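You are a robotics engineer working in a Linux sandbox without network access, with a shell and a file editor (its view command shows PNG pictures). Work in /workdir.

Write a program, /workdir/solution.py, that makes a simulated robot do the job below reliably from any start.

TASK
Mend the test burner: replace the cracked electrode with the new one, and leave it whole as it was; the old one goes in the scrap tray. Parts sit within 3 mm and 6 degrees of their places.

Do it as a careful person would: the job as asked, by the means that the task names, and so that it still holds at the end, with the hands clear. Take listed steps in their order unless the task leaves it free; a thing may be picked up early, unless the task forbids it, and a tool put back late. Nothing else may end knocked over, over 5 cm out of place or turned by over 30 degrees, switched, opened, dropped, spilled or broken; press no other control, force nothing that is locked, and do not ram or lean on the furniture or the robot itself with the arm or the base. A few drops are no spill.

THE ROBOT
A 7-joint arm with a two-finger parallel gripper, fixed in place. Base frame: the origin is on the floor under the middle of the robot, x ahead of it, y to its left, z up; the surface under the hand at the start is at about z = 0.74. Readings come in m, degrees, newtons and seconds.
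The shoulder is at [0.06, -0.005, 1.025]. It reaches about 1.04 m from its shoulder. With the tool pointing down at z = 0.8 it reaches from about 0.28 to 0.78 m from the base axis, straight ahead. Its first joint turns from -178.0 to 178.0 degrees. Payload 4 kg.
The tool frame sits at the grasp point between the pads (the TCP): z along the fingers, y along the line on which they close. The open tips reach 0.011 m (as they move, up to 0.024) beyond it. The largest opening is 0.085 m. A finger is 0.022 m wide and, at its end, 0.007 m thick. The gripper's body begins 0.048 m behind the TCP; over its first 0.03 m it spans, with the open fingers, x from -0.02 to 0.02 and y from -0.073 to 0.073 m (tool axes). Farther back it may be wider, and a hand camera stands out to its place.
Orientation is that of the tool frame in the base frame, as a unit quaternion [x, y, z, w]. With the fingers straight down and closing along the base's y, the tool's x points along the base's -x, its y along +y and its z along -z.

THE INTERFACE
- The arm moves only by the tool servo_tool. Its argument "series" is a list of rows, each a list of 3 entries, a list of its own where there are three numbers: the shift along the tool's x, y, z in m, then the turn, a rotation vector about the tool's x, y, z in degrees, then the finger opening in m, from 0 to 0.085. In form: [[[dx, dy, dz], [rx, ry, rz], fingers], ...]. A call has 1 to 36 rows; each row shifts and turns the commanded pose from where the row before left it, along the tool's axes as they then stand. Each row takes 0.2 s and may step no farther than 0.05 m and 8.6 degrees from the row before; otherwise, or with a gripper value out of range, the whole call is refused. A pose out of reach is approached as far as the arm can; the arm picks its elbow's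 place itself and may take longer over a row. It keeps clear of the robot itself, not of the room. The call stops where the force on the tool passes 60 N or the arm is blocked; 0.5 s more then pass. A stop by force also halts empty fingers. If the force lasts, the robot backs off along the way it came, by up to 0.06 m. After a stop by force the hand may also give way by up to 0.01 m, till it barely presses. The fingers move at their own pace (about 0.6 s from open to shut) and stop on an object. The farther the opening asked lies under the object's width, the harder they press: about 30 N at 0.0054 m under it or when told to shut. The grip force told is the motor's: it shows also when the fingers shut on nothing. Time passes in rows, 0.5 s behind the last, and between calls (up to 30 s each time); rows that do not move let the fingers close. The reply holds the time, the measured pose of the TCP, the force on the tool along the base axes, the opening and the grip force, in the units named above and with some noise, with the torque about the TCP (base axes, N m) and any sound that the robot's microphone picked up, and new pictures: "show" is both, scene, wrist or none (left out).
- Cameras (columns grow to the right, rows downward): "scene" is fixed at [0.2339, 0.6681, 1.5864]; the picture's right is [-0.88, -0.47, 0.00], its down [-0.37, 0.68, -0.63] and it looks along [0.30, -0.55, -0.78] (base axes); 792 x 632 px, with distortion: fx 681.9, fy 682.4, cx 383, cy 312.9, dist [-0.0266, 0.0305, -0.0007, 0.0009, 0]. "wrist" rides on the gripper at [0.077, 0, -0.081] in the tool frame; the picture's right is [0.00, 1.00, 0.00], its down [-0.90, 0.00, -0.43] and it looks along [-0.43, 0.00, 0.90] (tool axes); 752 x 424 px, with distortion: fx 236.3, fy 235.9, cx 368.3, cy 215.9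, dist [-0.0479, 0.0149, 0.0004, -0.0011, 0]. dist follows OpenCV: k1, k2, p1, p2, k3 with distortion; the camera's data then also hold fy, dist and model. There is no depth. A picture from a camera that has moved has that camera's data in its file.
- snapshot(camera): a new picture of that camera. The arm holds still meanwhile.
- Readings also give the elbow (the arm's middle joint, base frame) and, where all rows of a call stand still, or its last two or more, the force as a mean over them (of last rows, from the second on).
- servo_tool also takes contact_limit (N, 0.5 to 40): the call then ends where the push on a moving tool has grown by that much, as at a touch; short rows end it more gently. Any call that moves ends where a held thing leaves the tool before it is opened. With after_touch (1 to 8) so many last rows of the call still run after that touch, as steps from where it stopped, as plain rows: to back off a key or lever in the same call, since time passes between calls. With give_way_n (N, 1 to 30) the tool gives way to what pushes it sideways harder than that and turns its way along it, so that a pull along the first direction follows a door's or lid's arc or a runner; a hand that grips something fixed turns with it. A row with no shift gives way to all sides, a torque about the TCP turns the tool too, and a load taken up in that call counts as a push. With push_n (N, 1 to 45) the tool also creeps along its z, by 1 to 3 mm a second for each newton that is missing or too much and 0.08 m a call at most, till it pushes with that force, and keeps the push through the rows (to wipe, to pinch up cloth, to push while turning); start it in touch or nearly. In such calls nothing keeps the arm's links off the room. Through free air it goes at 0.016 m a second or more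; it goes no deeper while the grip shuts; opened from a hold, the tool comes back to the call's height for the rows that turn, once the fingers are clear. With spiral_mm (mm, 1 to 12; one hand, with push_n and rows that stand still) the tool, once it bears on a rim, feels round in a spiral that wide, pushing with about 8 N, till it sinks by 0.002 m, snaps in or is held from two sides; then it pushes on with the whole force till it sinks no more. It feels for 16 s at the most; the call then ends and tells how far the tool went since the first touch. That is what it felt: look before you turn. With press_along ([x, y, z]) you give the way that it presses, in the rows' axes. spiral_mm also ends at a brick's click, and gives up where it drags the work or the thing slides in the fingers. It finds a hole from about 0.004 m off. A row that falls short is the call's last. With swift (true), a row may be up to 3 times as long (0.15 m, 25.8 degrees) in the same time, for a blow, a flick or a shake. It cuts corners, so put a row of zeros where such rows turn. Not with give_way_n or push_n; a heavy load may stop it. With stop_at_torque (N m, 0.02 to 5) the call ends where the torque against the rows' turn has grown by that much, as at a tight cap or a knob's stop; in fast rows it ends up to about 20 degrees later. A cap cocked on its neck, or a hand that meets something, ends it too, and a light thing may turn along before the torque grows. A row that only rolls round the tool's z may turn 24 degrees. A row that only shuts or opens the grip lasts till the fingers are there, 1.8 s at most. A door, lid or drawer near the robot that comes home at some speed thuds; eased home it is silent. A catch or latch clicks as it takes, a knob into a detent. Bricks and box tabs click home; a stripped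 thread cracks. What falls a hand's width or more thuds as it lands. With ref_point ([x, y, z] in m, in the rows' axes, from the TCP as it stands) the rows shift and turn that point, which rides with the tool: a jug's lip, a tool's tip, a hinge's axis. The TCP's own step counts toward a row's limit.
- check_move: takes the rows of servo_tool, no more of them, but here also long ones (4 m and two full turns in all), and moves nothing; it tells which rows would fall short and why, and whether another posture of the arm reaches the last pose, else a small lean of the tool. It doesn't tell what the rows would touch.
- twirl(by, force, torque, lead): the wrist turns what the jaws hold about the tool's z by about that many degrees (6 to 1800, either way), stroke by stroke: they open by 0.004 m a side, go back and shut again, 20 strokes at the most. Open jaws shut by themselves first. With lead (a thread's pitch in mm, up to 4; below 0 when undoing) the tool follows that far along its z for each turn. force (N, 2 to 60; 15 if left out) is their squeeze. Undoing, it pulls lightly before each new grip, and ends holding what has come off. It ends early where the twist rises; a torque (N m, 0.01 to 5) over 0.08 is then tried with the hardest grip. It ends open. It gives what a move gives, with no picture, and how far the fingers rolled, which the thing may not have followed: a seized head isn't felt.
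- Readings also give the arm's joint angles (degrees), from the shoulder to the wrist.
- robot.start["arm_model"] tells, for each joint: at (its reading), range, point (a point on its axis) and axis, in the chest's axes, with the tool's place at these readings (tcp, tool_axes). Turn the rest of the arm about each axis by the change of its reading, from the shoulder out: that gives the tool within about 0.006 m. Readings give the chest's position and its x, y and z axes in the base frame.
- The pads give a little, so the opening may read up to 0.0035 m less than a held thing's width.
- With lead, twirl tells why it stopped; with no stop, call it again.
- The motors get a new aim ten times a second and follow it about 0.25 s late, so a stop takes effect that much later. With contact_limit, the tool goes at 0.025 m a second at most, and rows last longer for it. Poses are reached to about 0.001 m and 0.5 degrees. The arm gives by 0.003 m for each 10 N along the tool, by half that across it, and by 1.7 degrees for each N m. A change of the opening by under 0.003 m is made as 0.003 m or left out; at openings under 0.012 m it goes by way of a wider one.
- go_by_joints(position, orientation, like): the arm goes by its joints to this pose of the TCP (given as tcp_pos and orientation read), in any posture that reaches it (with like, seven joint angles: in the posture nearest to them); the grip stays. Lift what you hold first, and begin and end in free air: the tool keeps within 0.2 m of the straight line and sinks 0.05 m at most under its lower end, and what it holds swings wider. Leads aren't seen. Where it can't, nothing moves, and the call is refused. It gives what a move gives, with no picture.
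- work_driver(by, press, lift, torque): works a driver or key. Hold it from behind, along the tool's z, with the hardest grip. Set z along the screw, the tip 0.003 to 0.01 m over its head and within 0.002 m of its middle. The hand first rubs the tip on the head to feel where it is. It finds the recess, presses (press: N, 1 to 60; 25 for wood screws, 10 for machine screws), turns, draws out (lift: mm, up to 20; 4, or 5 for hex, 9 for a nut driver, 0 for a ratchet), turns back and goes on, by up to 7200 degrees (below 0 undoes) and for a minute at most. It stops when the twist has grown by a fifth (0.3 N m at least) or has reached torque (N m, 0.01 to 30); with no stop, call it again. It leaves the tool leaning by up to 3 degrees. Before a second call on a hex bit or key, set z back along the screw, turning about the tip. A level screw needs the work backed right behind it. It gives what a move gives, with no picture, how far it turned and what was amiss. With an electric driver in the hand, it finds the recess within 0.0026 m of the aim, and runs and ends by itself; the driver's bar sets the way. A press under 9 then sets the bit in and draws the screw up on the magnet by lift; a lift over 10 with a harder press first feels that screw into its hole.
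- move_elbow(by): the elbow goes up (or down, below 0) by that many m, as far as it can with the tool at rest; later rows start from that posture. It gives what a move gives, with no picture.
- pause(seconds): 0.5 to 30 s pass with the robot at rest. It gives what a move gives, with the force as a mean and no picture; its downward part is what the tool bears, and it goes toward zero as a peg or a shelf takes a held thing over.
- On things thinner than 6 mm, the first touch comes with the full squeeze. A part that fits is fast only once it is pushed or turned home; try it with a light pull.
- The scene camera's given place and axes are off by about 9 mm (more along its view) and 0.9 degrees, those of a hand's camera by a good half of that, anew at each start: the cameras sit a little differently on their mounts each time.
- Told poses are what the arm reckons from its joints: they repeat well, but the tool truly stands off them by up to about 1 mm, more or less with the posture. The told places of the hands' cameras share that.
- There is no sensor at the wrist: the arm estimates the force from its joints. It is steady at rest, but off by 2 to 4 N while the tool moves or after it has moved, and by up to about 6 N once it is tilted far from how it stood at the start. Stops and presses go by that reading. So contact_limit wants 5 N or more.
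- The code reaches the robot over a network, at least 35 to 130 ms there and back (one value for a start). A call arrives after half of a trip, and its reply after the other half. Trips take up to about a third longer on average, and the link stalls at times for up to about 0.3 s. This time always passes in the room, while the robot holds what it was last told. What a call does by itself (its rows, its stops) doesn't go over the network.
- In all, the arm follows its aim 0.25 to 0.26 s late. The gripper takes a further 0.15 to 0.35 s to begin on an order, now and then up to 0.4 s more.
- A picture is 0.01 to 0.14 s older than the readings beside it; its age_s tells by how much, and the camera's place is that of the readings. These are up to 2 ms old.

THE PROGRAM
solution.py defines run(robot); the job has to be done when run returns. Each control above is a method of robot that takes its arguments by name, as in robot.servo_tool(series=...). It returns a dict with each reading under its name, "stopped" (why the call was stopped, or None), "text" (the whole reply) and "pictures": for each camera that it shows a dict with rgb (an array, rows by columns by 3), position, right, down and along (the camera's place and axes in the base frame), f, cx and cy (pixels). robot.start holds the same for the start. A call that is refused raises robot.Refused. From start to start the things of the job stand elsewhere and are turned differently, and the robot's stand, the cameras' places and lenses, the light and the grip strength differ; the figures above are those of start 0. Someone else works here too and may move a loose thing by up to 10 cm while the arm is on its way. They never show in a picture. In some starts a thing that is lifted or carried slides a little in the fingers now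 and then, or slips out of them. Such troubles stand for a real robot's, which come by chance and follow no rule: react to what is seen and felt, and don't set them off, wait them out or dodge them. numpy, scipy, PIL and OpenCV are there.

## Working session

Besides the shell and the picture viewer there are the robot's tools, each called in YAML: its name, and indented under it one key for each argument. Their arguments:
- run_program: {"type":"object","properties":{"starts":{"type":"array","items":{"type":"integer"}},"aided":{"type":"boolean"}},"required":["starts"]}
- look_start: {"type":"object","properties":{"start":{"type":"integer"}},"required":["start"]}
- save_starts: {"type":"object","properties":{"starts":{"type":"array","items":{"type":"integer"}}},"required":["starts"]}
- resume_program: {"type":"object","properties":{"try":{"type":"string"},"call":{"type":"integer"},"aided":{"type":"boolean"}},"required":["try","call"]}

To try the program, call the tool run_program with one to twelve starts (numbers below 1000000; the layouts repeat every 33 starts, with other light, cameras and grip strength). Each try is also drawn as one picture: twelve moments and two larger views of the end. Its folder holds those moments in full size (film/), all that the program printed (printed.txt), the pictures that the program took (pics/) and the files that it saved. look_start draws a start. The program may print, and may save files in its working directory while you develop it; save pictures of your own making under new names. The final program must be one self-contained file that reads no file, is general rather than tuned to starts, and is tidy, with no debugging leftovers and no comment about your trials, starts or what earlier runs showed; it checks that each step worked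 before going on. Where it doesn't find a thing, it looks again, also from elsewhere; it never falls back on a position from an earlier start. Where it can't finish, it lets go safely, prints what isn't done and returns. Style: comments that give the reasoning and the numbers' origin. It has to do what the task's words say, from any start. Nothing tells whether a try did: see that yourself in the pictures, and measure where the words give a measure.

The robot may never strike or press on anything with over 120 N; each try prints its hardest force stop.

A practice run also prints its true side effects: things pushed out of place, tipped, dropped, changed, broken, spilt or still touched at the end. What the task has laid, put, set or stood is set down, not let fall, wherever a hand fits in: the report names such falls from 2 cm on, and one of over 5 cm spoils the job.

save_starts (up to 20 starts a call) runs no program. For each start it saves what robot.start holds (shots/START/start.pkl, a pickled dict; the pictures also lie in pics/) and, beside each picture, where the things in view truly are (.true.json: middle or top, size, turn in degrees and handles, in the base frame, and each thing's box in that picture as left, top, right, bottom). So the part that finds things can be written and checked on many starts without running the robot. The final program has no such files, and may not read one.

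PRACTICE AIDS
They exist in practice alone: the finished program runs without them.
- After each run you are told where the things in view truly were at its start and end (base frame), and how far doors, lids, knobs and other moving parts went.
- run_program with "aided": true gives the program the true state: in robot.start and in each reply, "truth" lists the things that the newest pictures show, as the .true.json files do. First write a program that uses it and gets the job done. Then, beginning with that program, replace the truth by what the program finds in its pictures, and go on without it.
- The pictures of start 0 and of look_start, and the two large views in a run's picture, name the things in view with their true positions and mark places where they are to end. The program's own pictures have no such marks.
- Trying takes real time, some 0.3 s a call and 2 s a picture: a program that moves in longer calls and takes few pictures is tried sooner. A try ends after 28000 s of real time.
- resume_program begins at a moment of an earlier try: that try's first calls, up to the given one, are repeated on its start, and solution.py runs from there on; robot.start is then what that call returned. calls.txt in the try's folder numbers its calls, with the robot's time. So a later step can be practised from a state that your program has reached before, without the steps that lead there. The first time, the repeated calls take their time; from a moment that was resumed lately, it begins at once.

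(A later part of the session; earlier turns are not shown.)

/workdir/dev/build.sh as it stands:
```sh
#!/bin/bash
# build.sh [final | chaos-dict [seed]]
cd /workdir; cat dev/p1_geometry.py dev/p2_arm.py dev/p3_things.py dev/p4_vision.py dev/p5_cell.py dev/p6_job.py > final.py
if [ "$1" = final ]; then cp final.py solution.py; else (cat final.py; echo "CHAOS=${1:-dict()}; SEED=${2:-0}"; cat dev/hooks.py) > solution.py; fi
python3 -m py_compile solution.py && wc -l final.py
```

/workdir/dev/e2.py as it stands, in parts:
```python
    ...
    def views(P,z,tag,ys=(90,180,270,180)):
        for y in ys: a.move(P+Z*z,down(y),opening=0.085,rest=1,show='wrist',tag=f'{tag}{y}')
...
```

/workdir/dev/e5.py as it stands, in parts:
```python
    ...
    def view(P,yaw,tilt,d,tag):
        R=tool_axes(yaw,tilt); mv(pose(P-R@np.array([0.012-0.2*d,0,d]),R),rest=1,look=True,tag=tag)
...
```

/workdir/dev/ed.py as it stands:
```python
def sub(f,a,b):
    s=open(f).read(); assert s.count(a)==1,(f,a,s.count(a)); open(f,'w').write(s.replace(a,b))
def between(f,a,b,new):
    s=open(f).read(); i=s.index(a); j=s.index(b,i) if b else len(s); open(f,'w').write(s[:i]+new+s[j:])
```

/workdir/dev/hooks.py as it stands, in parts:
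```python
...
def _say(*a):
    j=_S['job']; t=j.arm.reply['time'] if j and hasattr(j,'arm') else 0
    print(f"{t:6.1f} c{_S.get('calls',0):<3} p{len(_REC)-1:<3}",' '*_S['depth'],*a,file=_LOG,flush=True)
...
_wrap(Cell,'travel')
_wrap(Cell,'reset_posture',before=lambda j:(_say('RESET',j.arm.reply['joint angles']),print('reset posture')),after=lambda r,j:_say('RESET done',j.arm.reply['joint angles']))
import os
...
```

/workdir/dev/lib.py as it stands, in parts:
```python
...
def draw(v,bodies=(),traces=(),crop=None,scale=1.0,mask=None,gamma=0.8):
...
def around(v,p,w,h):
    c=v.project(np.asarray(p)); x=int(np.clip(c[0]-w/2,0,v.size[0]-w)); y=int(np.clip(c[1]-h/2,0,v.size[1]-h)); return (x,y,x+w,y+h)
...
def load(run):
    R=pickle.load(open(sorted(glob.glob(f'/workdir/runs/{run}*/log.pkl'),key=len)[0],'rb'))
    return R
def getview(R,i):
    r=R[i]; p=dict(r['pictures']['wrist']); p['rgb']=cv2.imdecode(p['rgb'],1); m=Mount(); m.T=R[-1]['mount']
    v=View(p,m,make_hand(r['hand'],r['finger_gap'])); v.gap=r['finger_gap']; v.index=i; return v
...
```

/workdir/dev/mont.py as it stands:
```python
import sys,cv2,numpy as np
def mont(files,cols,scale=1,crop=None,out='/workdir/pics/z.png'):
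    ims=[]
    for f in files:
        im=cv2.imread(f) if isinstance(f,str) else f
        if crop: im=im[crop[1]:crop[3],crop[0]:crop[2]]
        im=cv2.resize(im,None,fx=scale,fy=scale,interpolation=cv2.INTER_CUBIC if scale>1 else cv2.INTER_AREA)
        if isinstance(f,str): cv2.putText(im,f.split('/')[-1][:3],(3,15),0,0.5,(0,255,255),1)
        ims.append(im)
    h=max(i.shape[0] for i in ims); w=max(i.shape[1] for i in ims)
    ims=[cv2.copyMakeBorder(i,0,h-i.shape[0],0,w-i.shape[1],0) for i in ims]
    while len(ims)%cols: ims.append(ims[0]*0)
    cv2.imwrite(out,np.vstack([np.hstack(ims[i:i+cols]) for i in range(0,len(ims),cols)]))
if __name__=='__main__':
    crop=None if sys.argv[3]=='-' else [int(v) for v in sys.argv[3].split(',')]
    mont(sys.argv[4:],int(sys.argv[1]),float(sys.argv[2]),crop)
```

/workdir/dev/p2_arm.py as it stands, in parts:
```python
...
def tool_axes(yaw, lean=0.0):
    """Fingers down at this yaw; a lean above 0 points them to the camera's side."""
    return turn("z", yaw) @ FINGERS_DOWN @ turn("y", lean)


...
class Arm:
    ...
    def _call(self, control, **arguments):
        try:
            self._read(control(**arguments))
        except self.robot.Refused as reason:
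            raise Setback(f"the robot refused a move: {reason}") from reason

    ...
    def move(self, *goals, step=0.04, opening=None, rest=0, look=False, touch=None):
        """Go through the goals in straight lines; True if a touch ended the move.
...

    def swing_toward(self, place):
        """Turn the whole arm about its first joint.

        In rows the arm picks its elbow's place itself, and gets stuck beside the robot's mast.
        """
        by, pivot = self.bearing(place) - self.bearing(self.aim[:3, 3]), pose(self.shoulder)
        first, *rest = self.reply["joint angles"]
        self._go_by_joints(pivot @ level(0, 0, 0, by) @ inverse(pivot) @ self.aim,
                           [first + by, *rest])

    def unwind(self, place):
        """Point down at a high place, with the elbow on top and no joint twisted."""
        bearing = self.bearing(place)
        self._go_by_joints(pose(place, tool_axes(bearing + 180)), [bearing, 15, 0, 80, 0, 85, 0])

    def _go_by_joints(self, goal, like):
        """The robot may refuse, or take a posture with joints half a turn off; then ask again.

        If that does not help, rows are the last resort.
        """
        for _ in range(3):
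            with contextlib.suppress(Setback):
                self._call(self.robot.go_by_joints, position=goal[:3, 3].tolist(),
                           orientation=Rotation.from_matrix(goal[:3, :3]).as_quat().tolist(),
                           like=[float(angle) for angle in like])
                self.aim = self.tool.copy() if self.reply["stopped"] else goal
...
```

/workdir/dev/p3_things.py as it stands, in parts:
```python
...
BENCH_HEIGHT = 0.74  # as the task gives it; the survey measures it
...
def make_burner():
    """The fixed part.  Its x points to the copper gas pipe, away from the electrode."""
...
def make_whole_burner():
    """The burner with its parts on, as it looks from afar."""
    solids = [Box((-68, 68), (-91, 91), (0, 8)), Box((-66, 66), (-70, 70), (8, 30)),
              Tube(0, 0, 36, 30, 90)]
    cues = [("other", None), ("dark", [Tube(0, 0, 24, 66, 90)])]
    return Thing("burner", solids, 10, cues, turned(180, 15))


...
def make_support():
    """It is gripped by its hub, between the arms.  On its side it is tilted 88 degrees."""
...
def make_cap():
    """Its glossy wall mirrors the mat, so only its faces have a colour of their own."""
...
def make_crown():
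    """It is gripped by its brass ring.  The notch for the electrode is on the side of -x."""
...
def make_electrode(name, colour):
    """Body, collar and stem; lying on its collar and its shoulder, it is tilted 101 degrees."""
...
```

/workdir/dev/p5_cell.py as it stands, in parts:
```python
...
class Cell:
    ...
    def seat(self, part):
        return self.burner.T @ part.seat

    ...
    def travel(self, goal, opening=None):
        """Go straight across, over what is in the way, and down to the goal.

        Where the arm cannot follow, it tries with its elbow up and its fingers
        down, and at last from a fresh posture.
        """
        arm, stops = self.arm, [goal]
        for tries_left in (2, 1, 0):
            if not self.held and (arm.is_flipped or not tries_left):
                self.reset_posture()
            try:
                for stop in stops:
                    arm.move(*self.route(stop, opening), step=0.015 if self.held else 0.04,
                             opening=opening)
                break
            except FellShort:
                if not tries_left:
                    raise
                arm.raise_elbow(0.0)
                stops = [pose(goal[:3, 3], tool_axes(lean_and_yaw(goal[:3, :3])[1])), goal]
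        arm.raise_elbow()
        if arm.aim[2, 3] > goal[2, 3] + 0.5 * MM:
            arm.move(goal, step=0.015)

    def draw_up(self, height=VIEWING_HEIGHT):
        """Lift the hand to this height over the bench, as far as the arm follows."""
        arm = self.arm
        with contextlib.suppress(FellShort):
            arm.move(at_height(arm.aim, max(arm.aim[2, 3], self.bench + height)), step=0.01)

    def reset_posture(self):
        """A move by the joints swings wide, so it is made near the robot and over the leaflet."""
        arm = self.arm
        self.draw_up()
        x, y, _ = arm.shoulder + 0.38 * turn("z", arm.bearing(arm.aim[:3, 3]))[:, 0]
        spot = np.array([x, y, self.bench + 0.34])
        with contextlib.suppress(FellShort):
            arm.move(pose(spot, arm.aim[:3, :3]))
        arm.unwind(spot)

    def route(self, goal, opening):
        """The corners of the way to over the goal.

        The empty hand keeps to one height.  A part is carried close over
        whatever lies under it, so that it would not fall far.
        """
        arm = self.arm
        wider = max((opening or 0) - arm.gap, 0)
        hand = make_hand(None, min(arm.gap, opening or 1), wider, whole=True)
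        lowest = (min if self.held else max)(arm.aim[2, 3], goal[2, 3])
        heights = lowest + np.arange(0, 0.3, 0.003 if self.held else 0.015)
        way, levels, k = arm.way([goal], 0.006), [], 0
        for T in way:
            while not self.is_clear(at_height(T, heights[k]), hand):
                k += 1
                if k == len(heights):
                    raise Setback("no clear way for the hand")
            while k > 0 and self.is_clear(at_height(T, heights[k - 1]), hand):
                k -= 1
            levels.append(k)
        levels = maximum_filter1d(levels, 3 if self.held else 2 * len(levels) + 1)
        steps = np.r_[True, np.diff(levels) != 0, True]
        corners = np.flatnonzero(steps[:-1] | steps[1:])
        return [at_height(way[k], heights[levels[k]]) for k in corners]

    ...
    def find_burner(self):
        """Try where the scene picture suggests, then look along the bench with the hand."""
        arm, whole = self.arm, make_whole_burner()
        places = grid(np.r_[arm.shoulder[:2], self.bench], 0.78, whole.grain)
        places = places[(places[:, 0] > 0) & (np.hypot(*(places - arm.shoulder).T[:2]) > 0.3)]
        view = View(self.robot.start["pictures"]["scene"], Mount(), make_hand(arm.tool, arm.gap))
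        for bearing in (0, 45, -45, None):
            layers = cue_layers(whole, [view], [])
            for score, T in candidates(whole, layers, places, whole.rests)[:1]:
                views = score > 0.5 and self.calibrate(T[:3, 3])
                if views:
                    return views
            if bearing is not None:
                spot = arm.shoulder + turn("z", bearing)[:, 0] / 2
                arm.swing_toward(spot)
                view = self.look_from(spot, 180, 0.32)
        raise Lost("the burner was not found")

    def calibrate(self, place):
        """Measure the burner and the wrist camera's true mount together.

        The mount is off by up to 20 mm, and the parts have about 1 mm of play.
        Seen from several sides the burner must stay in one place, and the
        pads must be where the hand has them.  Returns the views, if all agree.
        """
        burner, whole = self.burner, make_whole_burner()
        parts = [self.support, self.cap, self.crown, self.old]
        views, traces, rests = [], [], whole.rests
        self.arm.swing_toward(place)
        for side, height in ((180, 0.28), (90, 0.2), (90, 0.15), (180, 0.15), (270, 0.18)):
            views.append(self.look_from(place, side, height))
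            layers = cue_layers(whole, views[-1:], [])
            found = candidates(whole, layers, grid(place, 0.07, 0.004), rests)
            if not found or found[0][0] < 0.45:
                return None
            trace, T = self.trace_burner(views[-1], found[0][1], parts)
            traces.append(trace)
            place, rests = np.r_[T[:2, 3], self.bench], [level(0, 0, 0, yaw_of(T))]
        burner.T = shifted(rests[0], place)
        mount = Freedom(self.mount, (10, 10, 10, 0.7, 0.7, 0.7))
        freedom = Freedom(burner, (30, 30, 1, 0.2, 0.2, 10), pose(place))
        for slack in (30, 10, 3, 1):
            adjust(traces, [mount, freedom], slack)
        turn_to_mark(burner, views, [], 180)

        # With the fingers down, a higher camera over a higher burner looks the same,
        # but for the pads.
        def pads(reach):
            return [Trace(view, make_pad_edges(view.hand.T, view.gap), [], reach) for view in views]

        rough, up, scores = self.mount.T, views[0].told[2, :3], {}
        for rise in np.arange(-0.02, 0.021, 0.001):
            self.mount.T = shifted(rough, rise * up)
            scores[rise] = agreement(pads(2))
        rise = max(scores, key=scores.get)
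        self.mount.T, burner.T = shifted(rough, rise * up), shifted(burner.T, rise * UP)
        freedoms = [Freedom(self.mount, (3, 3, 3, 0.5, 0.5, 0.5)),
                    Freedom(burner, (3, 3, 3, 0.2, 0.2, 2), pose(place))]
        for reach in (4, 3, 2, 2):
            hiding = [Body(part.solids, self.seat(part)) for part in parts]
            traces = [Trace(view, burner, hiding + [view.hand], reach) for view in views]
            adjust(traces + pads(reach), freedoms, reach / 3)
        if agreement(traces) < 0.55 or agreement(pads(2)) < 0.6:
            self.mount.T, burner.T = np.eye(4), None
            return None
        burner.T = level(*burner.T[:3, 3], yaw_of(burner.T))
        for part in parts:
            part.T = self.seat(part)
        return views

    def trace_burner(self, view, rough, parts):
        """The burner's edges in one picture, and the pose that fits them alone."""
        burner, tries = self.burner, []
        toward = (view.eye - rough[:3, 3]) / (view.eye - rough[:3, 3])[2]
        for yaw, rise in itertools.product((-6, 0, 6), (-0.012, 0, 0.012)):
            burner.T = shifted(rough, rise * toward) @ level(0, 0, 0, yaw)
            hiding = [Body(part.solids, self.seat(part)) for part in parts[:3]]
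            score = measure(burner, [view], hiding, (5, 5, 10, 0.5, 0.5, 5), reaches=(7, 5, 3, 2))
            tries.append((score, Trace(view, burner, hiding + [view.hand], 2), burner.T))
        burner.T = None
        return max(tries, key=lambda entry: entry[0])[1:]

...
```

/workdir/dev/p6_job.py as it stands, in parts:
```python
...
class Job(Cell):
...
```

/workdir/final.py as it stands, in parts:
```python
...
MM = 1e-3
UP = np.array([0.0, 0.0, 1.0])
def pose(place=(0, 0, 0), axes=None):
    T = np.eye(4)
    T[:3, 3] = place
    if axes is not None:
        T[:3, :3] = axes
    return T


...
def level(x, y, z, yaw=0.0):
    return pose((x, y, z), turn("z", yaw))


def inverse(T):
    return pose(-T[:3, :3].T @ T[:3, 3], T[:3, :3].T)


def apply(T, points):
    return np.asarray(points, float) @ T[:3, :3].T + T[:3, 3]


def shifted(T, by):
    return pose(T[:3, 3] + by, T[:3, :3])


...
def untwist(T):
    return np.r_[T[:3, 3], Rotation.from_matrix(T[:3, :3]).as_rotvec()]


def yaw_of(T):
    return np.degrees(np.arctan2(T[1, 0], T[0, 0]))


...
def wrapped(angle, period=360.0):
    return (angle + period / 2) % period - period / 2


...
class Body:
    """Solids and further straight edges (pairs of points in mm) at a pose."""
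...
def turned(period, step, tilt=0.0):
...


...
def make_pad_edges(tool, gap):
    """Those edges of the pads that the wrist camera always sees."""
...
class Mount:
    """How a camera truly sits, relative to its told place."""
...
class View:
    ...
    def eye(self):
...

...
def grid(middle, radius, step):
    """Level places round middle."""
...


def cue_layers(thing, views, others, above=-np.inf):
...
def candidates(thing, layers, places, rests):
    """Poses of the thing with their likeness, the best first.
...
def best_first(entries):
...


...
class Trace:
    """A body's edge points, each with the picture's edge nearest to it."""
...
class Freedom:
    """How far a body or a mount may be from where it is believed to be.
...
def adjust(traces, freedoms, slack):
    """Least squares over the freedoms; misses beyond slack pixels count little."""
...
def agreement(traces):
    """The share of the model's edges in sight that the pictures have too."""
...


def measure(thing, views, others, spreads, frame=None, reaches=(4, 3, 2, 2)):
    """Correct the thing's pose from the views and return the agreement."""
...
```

View /workdir/runs/048_start80/film.png

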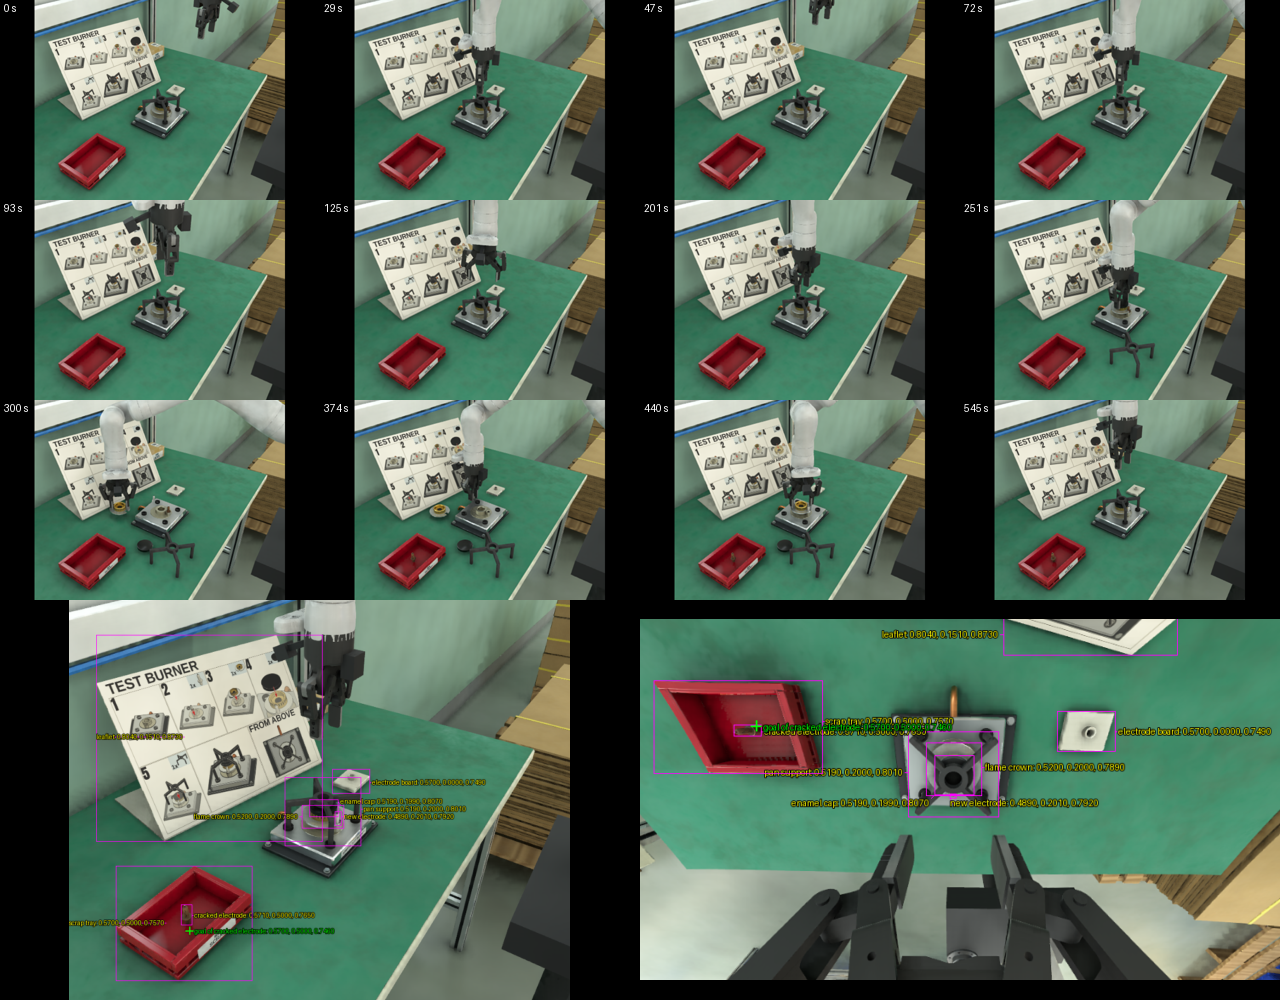

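```bash
cd /workdir/dev; export OMP_NUM_THREADS=1; python3 - <<'E'
import pickle,glob
for f in sorted(glob.glob('/workdir/shots/*/start.pkl')):
    s=pickle.load(open(f,'rb')); J=s['joint angles']
    if J[1]<0 or J[5]<0 or abs(J[2])>80 or abs(J[4])>60: print(f.split('/')[-2],J,s['tcp_pos'])
E
cat lib.py | head -40; cat > t20.py <<'E'
# offline calibrate on logged views: t20.py RUN first
from lib import *
import lib
def cal(run,first,verbose=True):
    R=load(run); c=Job.__new__(Job); c.mount=Mount(); c.burner=make_burner(); c.support,c.cap,c.crown=make_support(),make_cap(),make_crown(); c.old=make_electrode('o','brown'); c.bench=BENCH_HEIGHT
    it=iter(range(first,first+5))
    def lf(*a):
        v=getview(R,next(it)); v.mount=c.mount; v.gap=R[0]['finger_gap']; return v
    c.look_from=lf
    class A: pass
    c.arm=A(); c.arm.swing_toward=c.arm.unwind=c.reset_posture=lambda *p:0
    G=Job.calibrate.__globals__; ag=G['agreement']; log=[]
    G['agreement']=lambda t:(log.append(ag(t)),log[-1])[1]
    B=R[-1]['poses']['burner']; r=c.calibrate(np.r_[B[:2,3],0.74]); G['agreement']=ag
    n=45+41
    return f"{run} {first} {bool(r)} single {np.max(np.reshape(log[:45],(5,9)),1).round(2)} pads best {max(log[45:n]):.2f} at {np.argmax(log[45:n])-20} final {np.round(log[n:],2)} mount {(untwist(c.mount.T)[:3]*1000).round(1)}"
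if __name__=='__main__':
    for f in sys.argv[2:]: print(cal(sys.argv[1],int(f)))
E
timeout 300 python3 t20.py 048_start80 0 6 12
```

```text
122 [-48.3, 27.1, -85.5, 86.7, 27.0, 90.8, 143.8] [0.4256, 0.0444, 1.1004]
136 [-41.8, 34.9, -88.2, 81.1, 35.1, 96.2, 138.3] [0.4576, 0.0461, 1.1016]
175 [128.0, -49.0, 76.1, 92.9, 47.8, 98.5, 130.7] [0.4594, -0.0024, 1.0469]
178 [-51.4, 27.6, -84.3, 84.4, 27.5, 92.3, 149.3] [0.4357, 0.0118, 1.1069]
import sys,pickle,time,json,glob
sys.path.insert(0,'/workdir/dev')
for f in sorted(glob.glob('/workdir/dev/p[1-9]_*.py')):
    if 'old' not in f: exec(compile(open(f).read(),f,'exec'),globals())
from mont import mont
np.set_printoptions(precision=2,suppress=True,linewidth=160)
MT=pose((0.077,0,-0.0815),Rotation.from_matrix(np.array([[0,-.90276,-.43014],[1,0,0],[0,-.43014,.90276]])).as_matrix())
def mkview(l,mount,cam='wrist'):
    v=View(l['pictures'][cam],mount,None)
    tool=v.told@inverse(MT) if cam=='wrist' else pose(l['tcp_pos'],Rotation.from_quat(l['orientation']).as_matrix())
    v.hand=make_hand(tool,l['finger_gap']); v.gap=l['finger_gap']; return v
def draw(v,bodies=(),traces=(),crop=None,scale=1.0,mask=None,gamma=0.8):
    if crop is None: crop=(0,0)+tuple(v.size)
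    im=v.image.copy()
    if mask is not None: im[...,2]+=70*(1-mask)
    im=np.uint8(255*(im[crop[1]:crop[3],crop[0]:crop[2],::-1].clip(0,255)/255.)**gamma)
    im=cv2.resize(im,None,fx=scale,fy=scale,interpolation=cv2.INTER_CUBIC)
    def dot(q,c,r=12): cv2.circle(im,tuple(np.int32(((q-crop[:2]+0.5)*scale-0.5)*16)),r,c,-1,cv2.LINE_AA,4)
    for b in bodies:
        X,_=b.edges(v.eye,0.003,'tbsm'); X=X[v.shows(X)]
        if len(X)==0: continue
        if b.solids: X=X[~b.hides(X,v.eye,0.0002)]
        for q in v.project(X): dot(q,(0,255,255),8)
    for t in traces:
        if t.view is v:
            for q,m,w in zip(v.project(apply(t.body.T,t.points)),t.misses(),t.weights): dot(q,(255,128,0) if w<0.15 else (0,255,0) if abs(m)<0.6 else (0,0,255))
    return im
def around(v,p,w,h):
    c=v.project(np.asarray(p)); x=int(np.clip(c[0]-w/2,0,v.size[0]-w)); y=int(np.clip(c[1]-h/2,0,v.size[1]-h)); return (x,y,x+w,y+h)
def truth(l,name):
    for t in l.get('truth',[]):
        if t['name']==name and 'centre' in t: return t
def load(run):
    R=pickle.load(open(sorted(glob.glob(f'/workdir/runs/{run}*/log.pkl'),key=len)[0],'rb'))
    return R
def getview(R,i):
    r=R[i]; p=dict(r['pictures']['wrist']); p['rgb']=cv2.imdecode(p['rgb'],1); m=Mount(); m.T=R[-1]['mount']
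    v=View(p,m,make_hand(r['hand'],r['finger_gap'])); v.gap=r['finger_gap']; v.index=i; return v
def getthings(R,i):
    th=[make_burner(),make_tray(),make_board(),make_support(),make_cap(),make_crown(),make_electrode('cracked electrode','other'),make_electrode('new electrode','ceramic'),make_leaflet(0)]
048_start80 0 True single [0.75 0.69 0.47 0.58 0.75] pads best 0.13 at 2 final [0.73 0.97] mount [ 0.2 -3.5 -3.8]
048_start80 6 False single [0.78 0.68 0.57 0.52 0.43] pads best 0.13 at 1 final [0.6  0.44] mount [0. 0. 0.]
048_start80 12 True single [0.77 0.7  0.75 0.71 0.62] pads best 0.90 at 0 final [0.72 0.98] mount [ 0.4 -3.4 -3.8]
```

```bash
cd /workdir/dev; export OMP_NUM_THREADS=1; cat > t21.py <<'E'
from t20 import *
ims=[]; tb=Cell.trace_burner
def f(self,view,rough,parts):
    r=tb(self,view,rough,parts); b=make_burner(); b.T=r[1]; w=make_whole_burner(); w.T=rough
    print(view.index,'rough',rough[:3,3]*1000,round(yaw_of(rough),1),'fit',r[1][:3,3]*1000,round(yaw_of(r[1]),1))
    ims.append(draw(view,[b],crop=around(view,r[1][:3,3]+[0,0,.03],280,280),scale=1.2)); return r
Cell.trace_burner=f
print(cal(sys.argv[1],int(sys.argv[2]))); mont(ims[2:],3)
E
timeout 300 python3 t21.py 048_start80 6
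```

```text
6 rough [518.26 199.98 740.  ] 0.0 fit [516.23 199.8  740.96] 0.1
7 rough [520.23 199.8  740.  ] 0.1 fit [518.5  200.68 741.89] 0.9
8 rough [518.5  196.68 740.  ] 0.9 fit [518.91 199.78 741.11] 0.8
9 rough [522.91 195.78 740.  ] 0.8 fit [518.72 199.69 739.58] 0.3
10 rough [510.72 203.69 740.  ] 0.3 fit [516.38 197.03 725.33] -0.2
048_start80 6 False single [0.78 0.68 0.57 0.52 0.43] pads best 0.13 at 1 final [0.6  0.44] mount [0. 0. 0.]
```

View /workdir/pics/z.png

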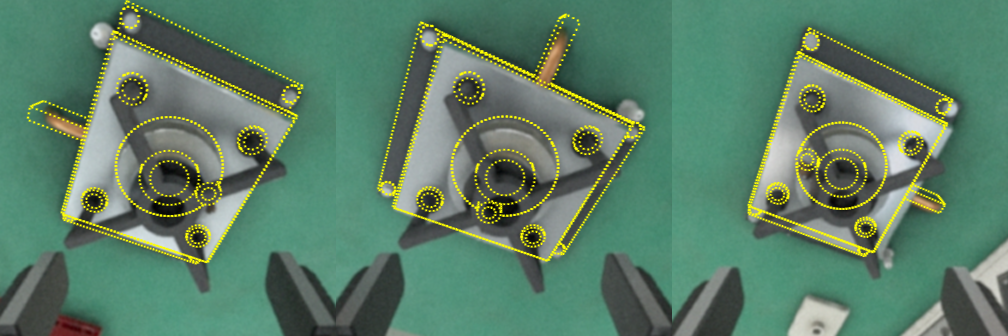

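```bash
cd /workdir/dev; export OMP_NUM_THREADS=1; cat > t22.py <<'E'
from lib import *
from multiprocessing import Pool
parts=[make_support(),make_cap(),make_crown()]
def fit(view,T,sp=(5,5,10,.5,.5,5),reaches=(7,5,3,2)):
    b=make_burner(); b.T=T; hid=[Body(p.solids,T@p.seat) for p in parts]
    return measure(b,[view],hid,sp,reaches=reaches),b.T
def one(a):
    run,first=a; R=load(run); B=R[-1]['poses']['burner']; M=R[-1]['mount']; whole=make_whole_burner(); out=[]
    place,rests=np.r_[B[:2,3],.74],whole.rests
    for i in range(first,first+5):
        v=getview(R,i); v.mount=Mount(); E=v.told@inverse(M)@inverse(v.told)@B
        rough=candidates(whole,cue_layers(whole,[v],[]),grid(place,.07,.004),rests)[0][1]
        tw=(v.eye-rough[:3,3])/(v.eye-rough[:3,3])[2]; res={}
        for k in [(y,r,0,0) for y in (-6,0,6) for r in (-12,0,12)]+[(0,r,x,y) for r in (-12,0,12) for x,y in ((7,0),(-7,0),(0,7),(0,-7))]:
            s,T=fit(v,shifted(rough,k[1]*MM*tw)@level(k[2]*MM,k[3]*MM,0,k[0])); res[k]=(s,np.linalg.norm(T[:3,3]-E[:3,3])*1000)
        out.append((run,i,(rough[:3,3]-E[:3,3]-tw*(rough[2,3]-E[2,3]))*1000,(E[2,3]-.74)*1000,wrapped(yaw_of(rough)-yaw_of(E),180),res))
        place,rests=np.r_[E[:2,3],.74],[level(0,0,0,yaw_of(E))]
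    return out
if __name__=='__main__':
    runs={}
    for f in sorted(glob.glob('/workdir/runs/0[2-4]*/log.pkl')):
        r=f.split('/')[-2]
        if not 35<=int(r[:3])<=39 and len(load(r))>8: runs[r[4:]]=r
    C=[(r,0) for r in runs.values()]+[('048_start80',6),('048_start80',12)]; cv2.setNumThreads(1); print(len(C))
    with Pool(2) as p: pickle.dump(sum(p.map(one,C,1),[]),open('t22.pkl','wb'))
E
time timeout 560 python3 t22.py; python3 - <<'E'
import pickle,numpy as np
D=pickle.load(open('/workdir/dev/t22.pkl','rb')); np.set_printoptions(precision=1,suppress=True)
print(len(D),'rough xy err pct',np.percentile([np.hypot(*d[2][:2]) for d in D],[50,90,99]),'dz',np.percentile([abs(d[3]) for d in D],[50,90,99]),'yaw',np.percentile([abs(d[4]) for d in D],[50,90,99]))
for name,sel in dict(A=lambda k:k[2]==k[3]==0,B=lambda k:True,C=lambda k:k[0]==0).items():
    bad=[(d[0],d[1],round(s,2),round(e)) for d in D for s,e in [max(v for k,v in d[5].items() if sel(k))] if e>5]; print(name,len(bad),[(a,b,float(c),e) for a,b,c,e in bad][:12])
E
```

```text
36
180 rough xy err pct [3.1 5.6 6.8] dz [ 3.9 10.5 16.4] yaw [0.  0.2 0.5]
A 0 []
B 4 [('027_start31', 0, 0.85, 6), ('028_start35', 0, 0.81, 5), ('027_start38', 0, 0.84, 7), ('048_start175', 0, 0.82, 6)]
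C 4 [('027_start31', 0, 0.85, 6), ('028_start35', 0, 0.81, 5), ('027_start38', 0, 0.84, 7), ('048_start175', 0, 0.82, 6)]
real	2m14.999s
user	4m13.499s
sys	0m3.834s
```

```bash
cd /workdir/dev; export OMP_NUM_THREADS=1; python3 - <<'E'
from ed import *
between('p2_arm.py','    def swing_toward',None,'''    def unwind(self, place):
        """Go by the joints to point down at a place, with the elbow on top and no joint twisted.

        In rows the arm keeps to the kind of posture that it is in, and may get stuck in it.
        """
        bearing = float(self.bearing(place))
        goal = pose(place, tool_axes(bearing + 180))
        for _ in range(3):  # a refusal is not always final; rows are the last resort
            with contextlib.suppress(Setback):
                self._call(self.robot.go_by_joints, position=goal[:3, 3].tolist(),
                           orientation=Rotation.from_matrix(goal[:3, :3]).as_quat().tolist(),
                           like=[bearing, 15, 0, 80, 0, 85, 0])
                self.aim = self.tool.copy() if self.reply["stopped"] else goal
                return
''')
between('p5_cell.py','    def reset_posture','    def route','''    def reset_posture(self, toward):
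        """Take a plain posture that faces this place.

        A move by the joints swings wide, so it is made near the robot and higher than the leaflet.
        """
        arm = self.arm
        here, there = (apply(level(*arm.shoulder[:2], self.bench, arm.bearing(place)),
                             (0.38, 0, 0.34)) for place in (arm.aim[:3, 3], toward))
        self.draw_up()
        with contextlib.suppress(FellShort):
            arm.move(pose(here, arm.aim[:3, :3]))
        arm.unwind(there)

''')
sub('p5_cell.py','                self.reset_posture()\n','                self.reset_posture(goal[:3, 3])\n')
sub('p5_cell.py','                arm.swing_toward(spot)\n','                self.reset_posture(spot)\n')
sub('p5_cell.py','        self.arm.swing_toward(place)\n','        self.reset_posture(place)\n')
sub('p5_cell.py','''        """The burner's edges in one picture, and the pose that fits them alone."""
        burner, tries = self.burner, []
''','''        """The burner's edges in one picture, and the pose that fits them alone.

        Its edges lie close together, so the fit is begun all round the rough pose.
        """
        burner, tries = self.burner, []
        guesses = [level(0, 0, 0, yaw) for yaw in (-6, 0, 6)]
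        guesses += [pose(7 * MM * axes[:, 0]) for axes in turned(360, 90)]
''')
sub('p5_cell.py','''        for yaw, rise in itertools.product((-6, 0, 6), (-0.012, 0, 0.012)):
            burner.T = shifted(rough, rise * toward) @ level(0, 0, 0, yaw)
''','''        for guess, rise in itertools.product(guesses, (-0.012, 0, 0.012)):
            burner.T = shifted(rough, rise * toward) @ guess
''')
sub('hooks.py',"before=lambda j:(_say('RESET',j.arm.reply['joint angles']),print('reset posture')),after=lambda r,j:","before=lambda j,*a:(_say('RESET',j.arm.reply['joint angles']),_S['calls'] and print('reset posture')),after=lambda r,j,*a:")
sub('t20.py','n=45+41','n=105+41'); sub('t20.py','np.reshape(log[:45],(5,9))','np.reshape(log[:105],(5,21))'); sub('t20.py','max(log[45:n])','max(log[105:n])') if 0 else None
s=open('t20.py').read().replace('log[45:n]','log[105:n]'); open('t20.py','w').write(s)
E
./build.sh; awk 'length>100{print FILENAME": "FNR": "length}' ../final.py; grep -n "swing_toward" p[1-6]_[gatvcj]*.py; timeout 300 python3 t20.py 048_start80 0 6 12
```

```text
1810 final.py
048_start80 0 True single [0.76 0.68 0.73 0.79 0.78] pads best 0.15 at 3 final [0.74 0.97] mount [ 0.1 -3.5 -3.9]
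048_start80 6 True single [0.78 0.68 0.74 0.78 0.78] pads best 0.12 at 2 final [0.74 0.98] mount [ 0.2 -3.4 -3.8]
048_start80 12 True single [0.77 0.71 0.77 0.77 0.7 ] pads best 0.93 at 0 final [0.72 0.98] mount [ 0.4 -3.4 -3.8]
```

```bash
cd /workdir/dev; export OMP_NUM_THREADS=1; cat > t23.py <<'E'
from t20 import *
from multiprocessing import Pool
def one(a):
    G=Job.calibrate.__globals__; tm=G['turn_to_mark']; got=[]
    G['turn_to_mark']=lambda b,views,*x:(got.append(untwist(views[0].mount.T)),tm(b,views,*x))[1]
    s=cal(*a); G['turn_to_mark']=tm; M=untwist(load(a[0])[-1]['mount']); d=got[0]-M
    return s.split(' single')[0]+' pads'+s.split('pads')[1].split('mount')[0]+f" rough err {(d[:3]*1000).round(1)} {np.degrees(d[3:]).round(1)}"
if __name__=='__main__':
    runs={}
    for f in sorted(glob.glob('/workdir/runs/0[2-4]*/log.pkl')):
        r=f.split('/')[-2]
        if not 35<=int(r[:3])<=39 and len(load(r))>8: runs[r[4:]]=r
    C=[(r,0) for r in runs.values()]+[('048_start80',6),('048_start80',12)]; cv2.setNumThreads(1)
    with Pool(2) as p: out=p.map(one,C,1)
    out.sort(key=lambda s:float(s.split('best ')[1][:4])); print('\n'.join(out[:7]+out[-2:])); print(sum('True' in s for s in out),len(out))
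E
time timeout 560 python3 t23.py
```

```text
027_start38 0 True pads best 0.11 at 4 final [0.83 0.98]  rough err [ 1.5 -2.2  1.2] [-0.4 -0.7  2.5]
048_start80 6 True pads best 0.12 at 2 final [0.74 0.98]  rough err [ 1.1 -0.6  0.9] [-0.1 -0.2 -0.3]
020_start7 0 True pads best 0.14 at 0 final [0.77 0.93]  rough err [-0.4 -0.6  0.6] [-0.1  0.2 -1.1]
048_start80 0 True pads best 0.15 at 3 final [0.74 0.97]  rough err [ 0.9 -0.8  0.9] [-0.1 -0.2 -0.1]
028_start37 0 True pads best 0.23 at -2 final [0.78 0.95]  rough err [-0.4 -0.1  0.2] [-0.   0.3 -1.4]
023_start17 0 True pads best 0.24 at 3 final [0.82 0.9 ]  rough err [ 2.  -1.2  0.2] [-0.3 -0.4  0.1]
020_start30 0 True pads best 0.26 at 1 final [0.8  0.94]  rough err [ 2.  -1.6  0.4] [-0.4 -0.6  0.8]
028_start43 0 True pads best 0.89 at 1 final [0.78 0.98]  rough err [-1.1 -0.5  0.5] [-0.1  0.3 -0.4]
048_start80 12 True pads best 0.93 at 0 final [0.72 0.98]  rough err [ 1.5 -0.2  0.1] [-0.  -0.4  0.6]
36 36
real	2m35.527s
user	4m56.777s
sys	0m4.618s
```

```bash
cd /workdir/dev; export OMP_NUM_THREADS=1; python3 - <<'E'
from ed import *
between('p5_cell.py','\n        # With the fingers down, a higher camera','    def trace_burner','''        # With the fingers down, a higher camera over a higher burner looks the same,
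        # but for the pads.
        mount, rough, up, tries = self.mount.T, burner.T, views[0].told[2, :3], []
        for rise in np.linspace(-0.018, 0.018, 7):
            self.mount.T, burner.T = shifted(mount, rise * up), shifted(rough, rise * UP)
            tries.append((self.fit_with_pads(views, parts), self.mount.T, burner.T))
        score, self.mount.T, T = best_first(tries)[0]
        if score < 0.35:  # a right fit bears out 70 % of the burner's edges and 90 % of the pads'
            self.mount.T, burner.T = np.eye(4), None
            return None
        burner.T = level(*T[:3, 3], yaw_of(T))
        for part in parts:
            part.T = self.seat(part)
        return views

    def fit_with_pads(self, views, parts):
        """Correct the mount and the burner; returns the burner's agreement times the pads'."""
        burner = self.burner
        freedoms = [Freedom(self.mount, (3, 3, 3, 0.5, 0.5, 0.5)),
                    Freedom(burner, (3, 3, 3, 0.2, 0.2, 2), pose(burner.T[:3, 3]))]
        for reach in (4, 3, 2, 2):
            hiding = [Body(part.solids, self.seat(part)) for part in parts]
            traces = [Trace(view, burner, hiding + [view.hand], reach) for view in views]
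            pads = [Trace(view, make_pad_edges(view.hand.T, view.gap), [], reach) for view in views]
            adjust(traces + pads, freedoms, reach / 3)
        return agreement(traces) * agreement(pads)

''')
s=open('t20.py').read(); i=s.index('    n=105'); j=s.index("if __name__")
open('t20.py','w').write(s[:i]+'''    P=np.reshape(log[105:],(7,2)).prod(1); d=untwist(c.mount.T)-untwist(R[-1]['mount'])
    return f"{run} {first} {bool(r)} best {P.max():.2f} {P.round(2)} diff {(d[:3]*1000).round(1)} {np.degrees(d[3:]).round(1)} z {c.burner.T[2,3]*1000:.1f}"
'''+s[j:])
s=open('t23.py').read(); i=s.index('def one'); j=s.index("if __name__")
open('t23.py','w').write(s[:i]+'def one(a): return cal(*a)\n'+s[j:].replace("out[:7]+out[-2:]","out[:8]+out[-2:]")+"    print(sorted(float(s.split(' z ')[1]) for s in out))\n")
E
./build.sh; awk 'length>100{print FILENAME": "FNR": "length}' ../final.py; time timeout 560 python3 t23.py
```

```text
1811 final.py
024_start33 0 True best 0.66 [0.36 0.42 0.46 0.66 0.44 0.34 0.24] diff [-0. -0. -0.] [-0.  0. -0.] z 739.9
023_start25 0 True best 0.67 [0.35 0.42 0.48 0.67 0.5  0.32 0.23] diff [ 0. -0. -0.] [ 0. -0.  0.] z 740.6
028_start45 0 True best 0.70 [0.36 0.45 0.49 0.7  0.7  0.29 0.18] diff [-0.  0. -0.] [ 0.  0. -0.] z 740.0
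048_start76 0 True best 0.70 [0.33 0.43 0.49 0.7  0.7  0.33 0.23] diff [-0.  0. -0.] [-0.  0. -0.] z 740.6
048_start80 12 True best 0.71 [0.36 0.46 0.67 0.7  0.71 0.35 0.23] diff [ 0. -0. -0.] [-0. -0.  0.] z 740.0
020_start7 0 True best 0.72 [0.36 0.45 0.51 0.72 0.72 0.36 0.24] diff [ 0. -0. -0.] [-0. -0.  0.] z 740.7
027_start39 0 True best 0.72 [0.36 0.45 0.52 0.72 0.72 0.33 0.24] diff [-0.1  0.  -0. ] [ 0.  0. -0.] z 740.3
048_start80 0 True best 0.72 [0.36 0.48 0.54 0.72 0.72 0.35 0.26] diff [-0.3 -0.  -0.1] [-0.   0.1 -0. ] z 740.7
022_start21 0 True best 0.84 [0.45 0.54 0.6  0.84 0.84 0.4  0.24] diff [ 0.  0. -0.] [ 0. -0.  0.] z 740.4
027_start40 0 True best 0.84 [0.45 0.53 0.65 0.84 0.84 0.4  0.28] diff [ 0.  0. -0.] [-0. -0.  0.] z 739.8
36 36
[739.5, 739.7, 739.8, 739.9, 739.9, 740.0, 740.0, 740.0, 740.0, 740.0, 740.0, 740.1, 740.2, 740.2, 740.2, 740.2, 740.3, 740.3, 740.3, 740.3, 740.3, 740.4, 740.4, 740.4, 740.5, 740.5, 740.6, 740.6, 740.6, 740.6, 740.7, 740.7, 740.7, 740.8, 740.9, 741.1]
real	3m17.071s
user	6m14.493s
sys	0m4.916s
```

```bash
cd /workdir; ls dev | head -80; cat dev/build.sh; wc -l solution.py dev/good_040.py dev/p*.py; ls runs | tail -5
```

```text
base.py
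brief.sh
build.sh
c1.py
c2.py
c3.py
cal009.pkl
calib.py
e1.py
e2.py
e3.py
e4.py
e5.py
e6.py
e7.py
ed.py
fit1.pkl
fit2.pkl
fit3.pkl
good_040.py
hooks.py
lib.py
mkresume.py
model0.py
mont.py
p1_geometry.py
p1_old.py
p2_arm.py
p3_things.py
p4_vision.py
p5_cell.py
p6_job.py
rel.py
show.py
slides.py
spread.py
t0.py
t1.py
t10.py
t11.py
t12.py
t13.py
t14.py
t15.py
t16.py
t17.py
t18.py
t19.py
t2.py
t20.py
t21.py
t22.pkl
t22.py
t23.py
t3.py
t4.py
t5.py
t6.py
t7.py
t8.py
t9.py
#!/bin/bash
# build.sh [final | chaos-dict [seed]]
cd /workdir; cat dev/p1_geometry.py dev/p2_arm.py dev/p3_things.py dev/p4_vision.py dev/p5_cell.py dev/p6_job.py > final.py
if [ "$1" = final ]; then cp final.py solution.py; else (cat final.py; echo "CHAOS=${1:-dict()}; SEED=${2:-0}"; cat dev/hooks.py) > solution.py; fi
python3 -m py_compile solution.py && wc -l final.py
  1926 solution.py
  1810 dev/good_040.py
   266 dev/p1_geometry.py
   202 dev/p1_old.py
   216 dev/p2_arm.py
   193 dev/p3_things.py
   328 dev/p4_vision.py
   386 dev/p5_cell.py
   422 dev/p6_job.py
  5749 total
047_start76
048_start175
048_start74
048_start76
048_start80
```

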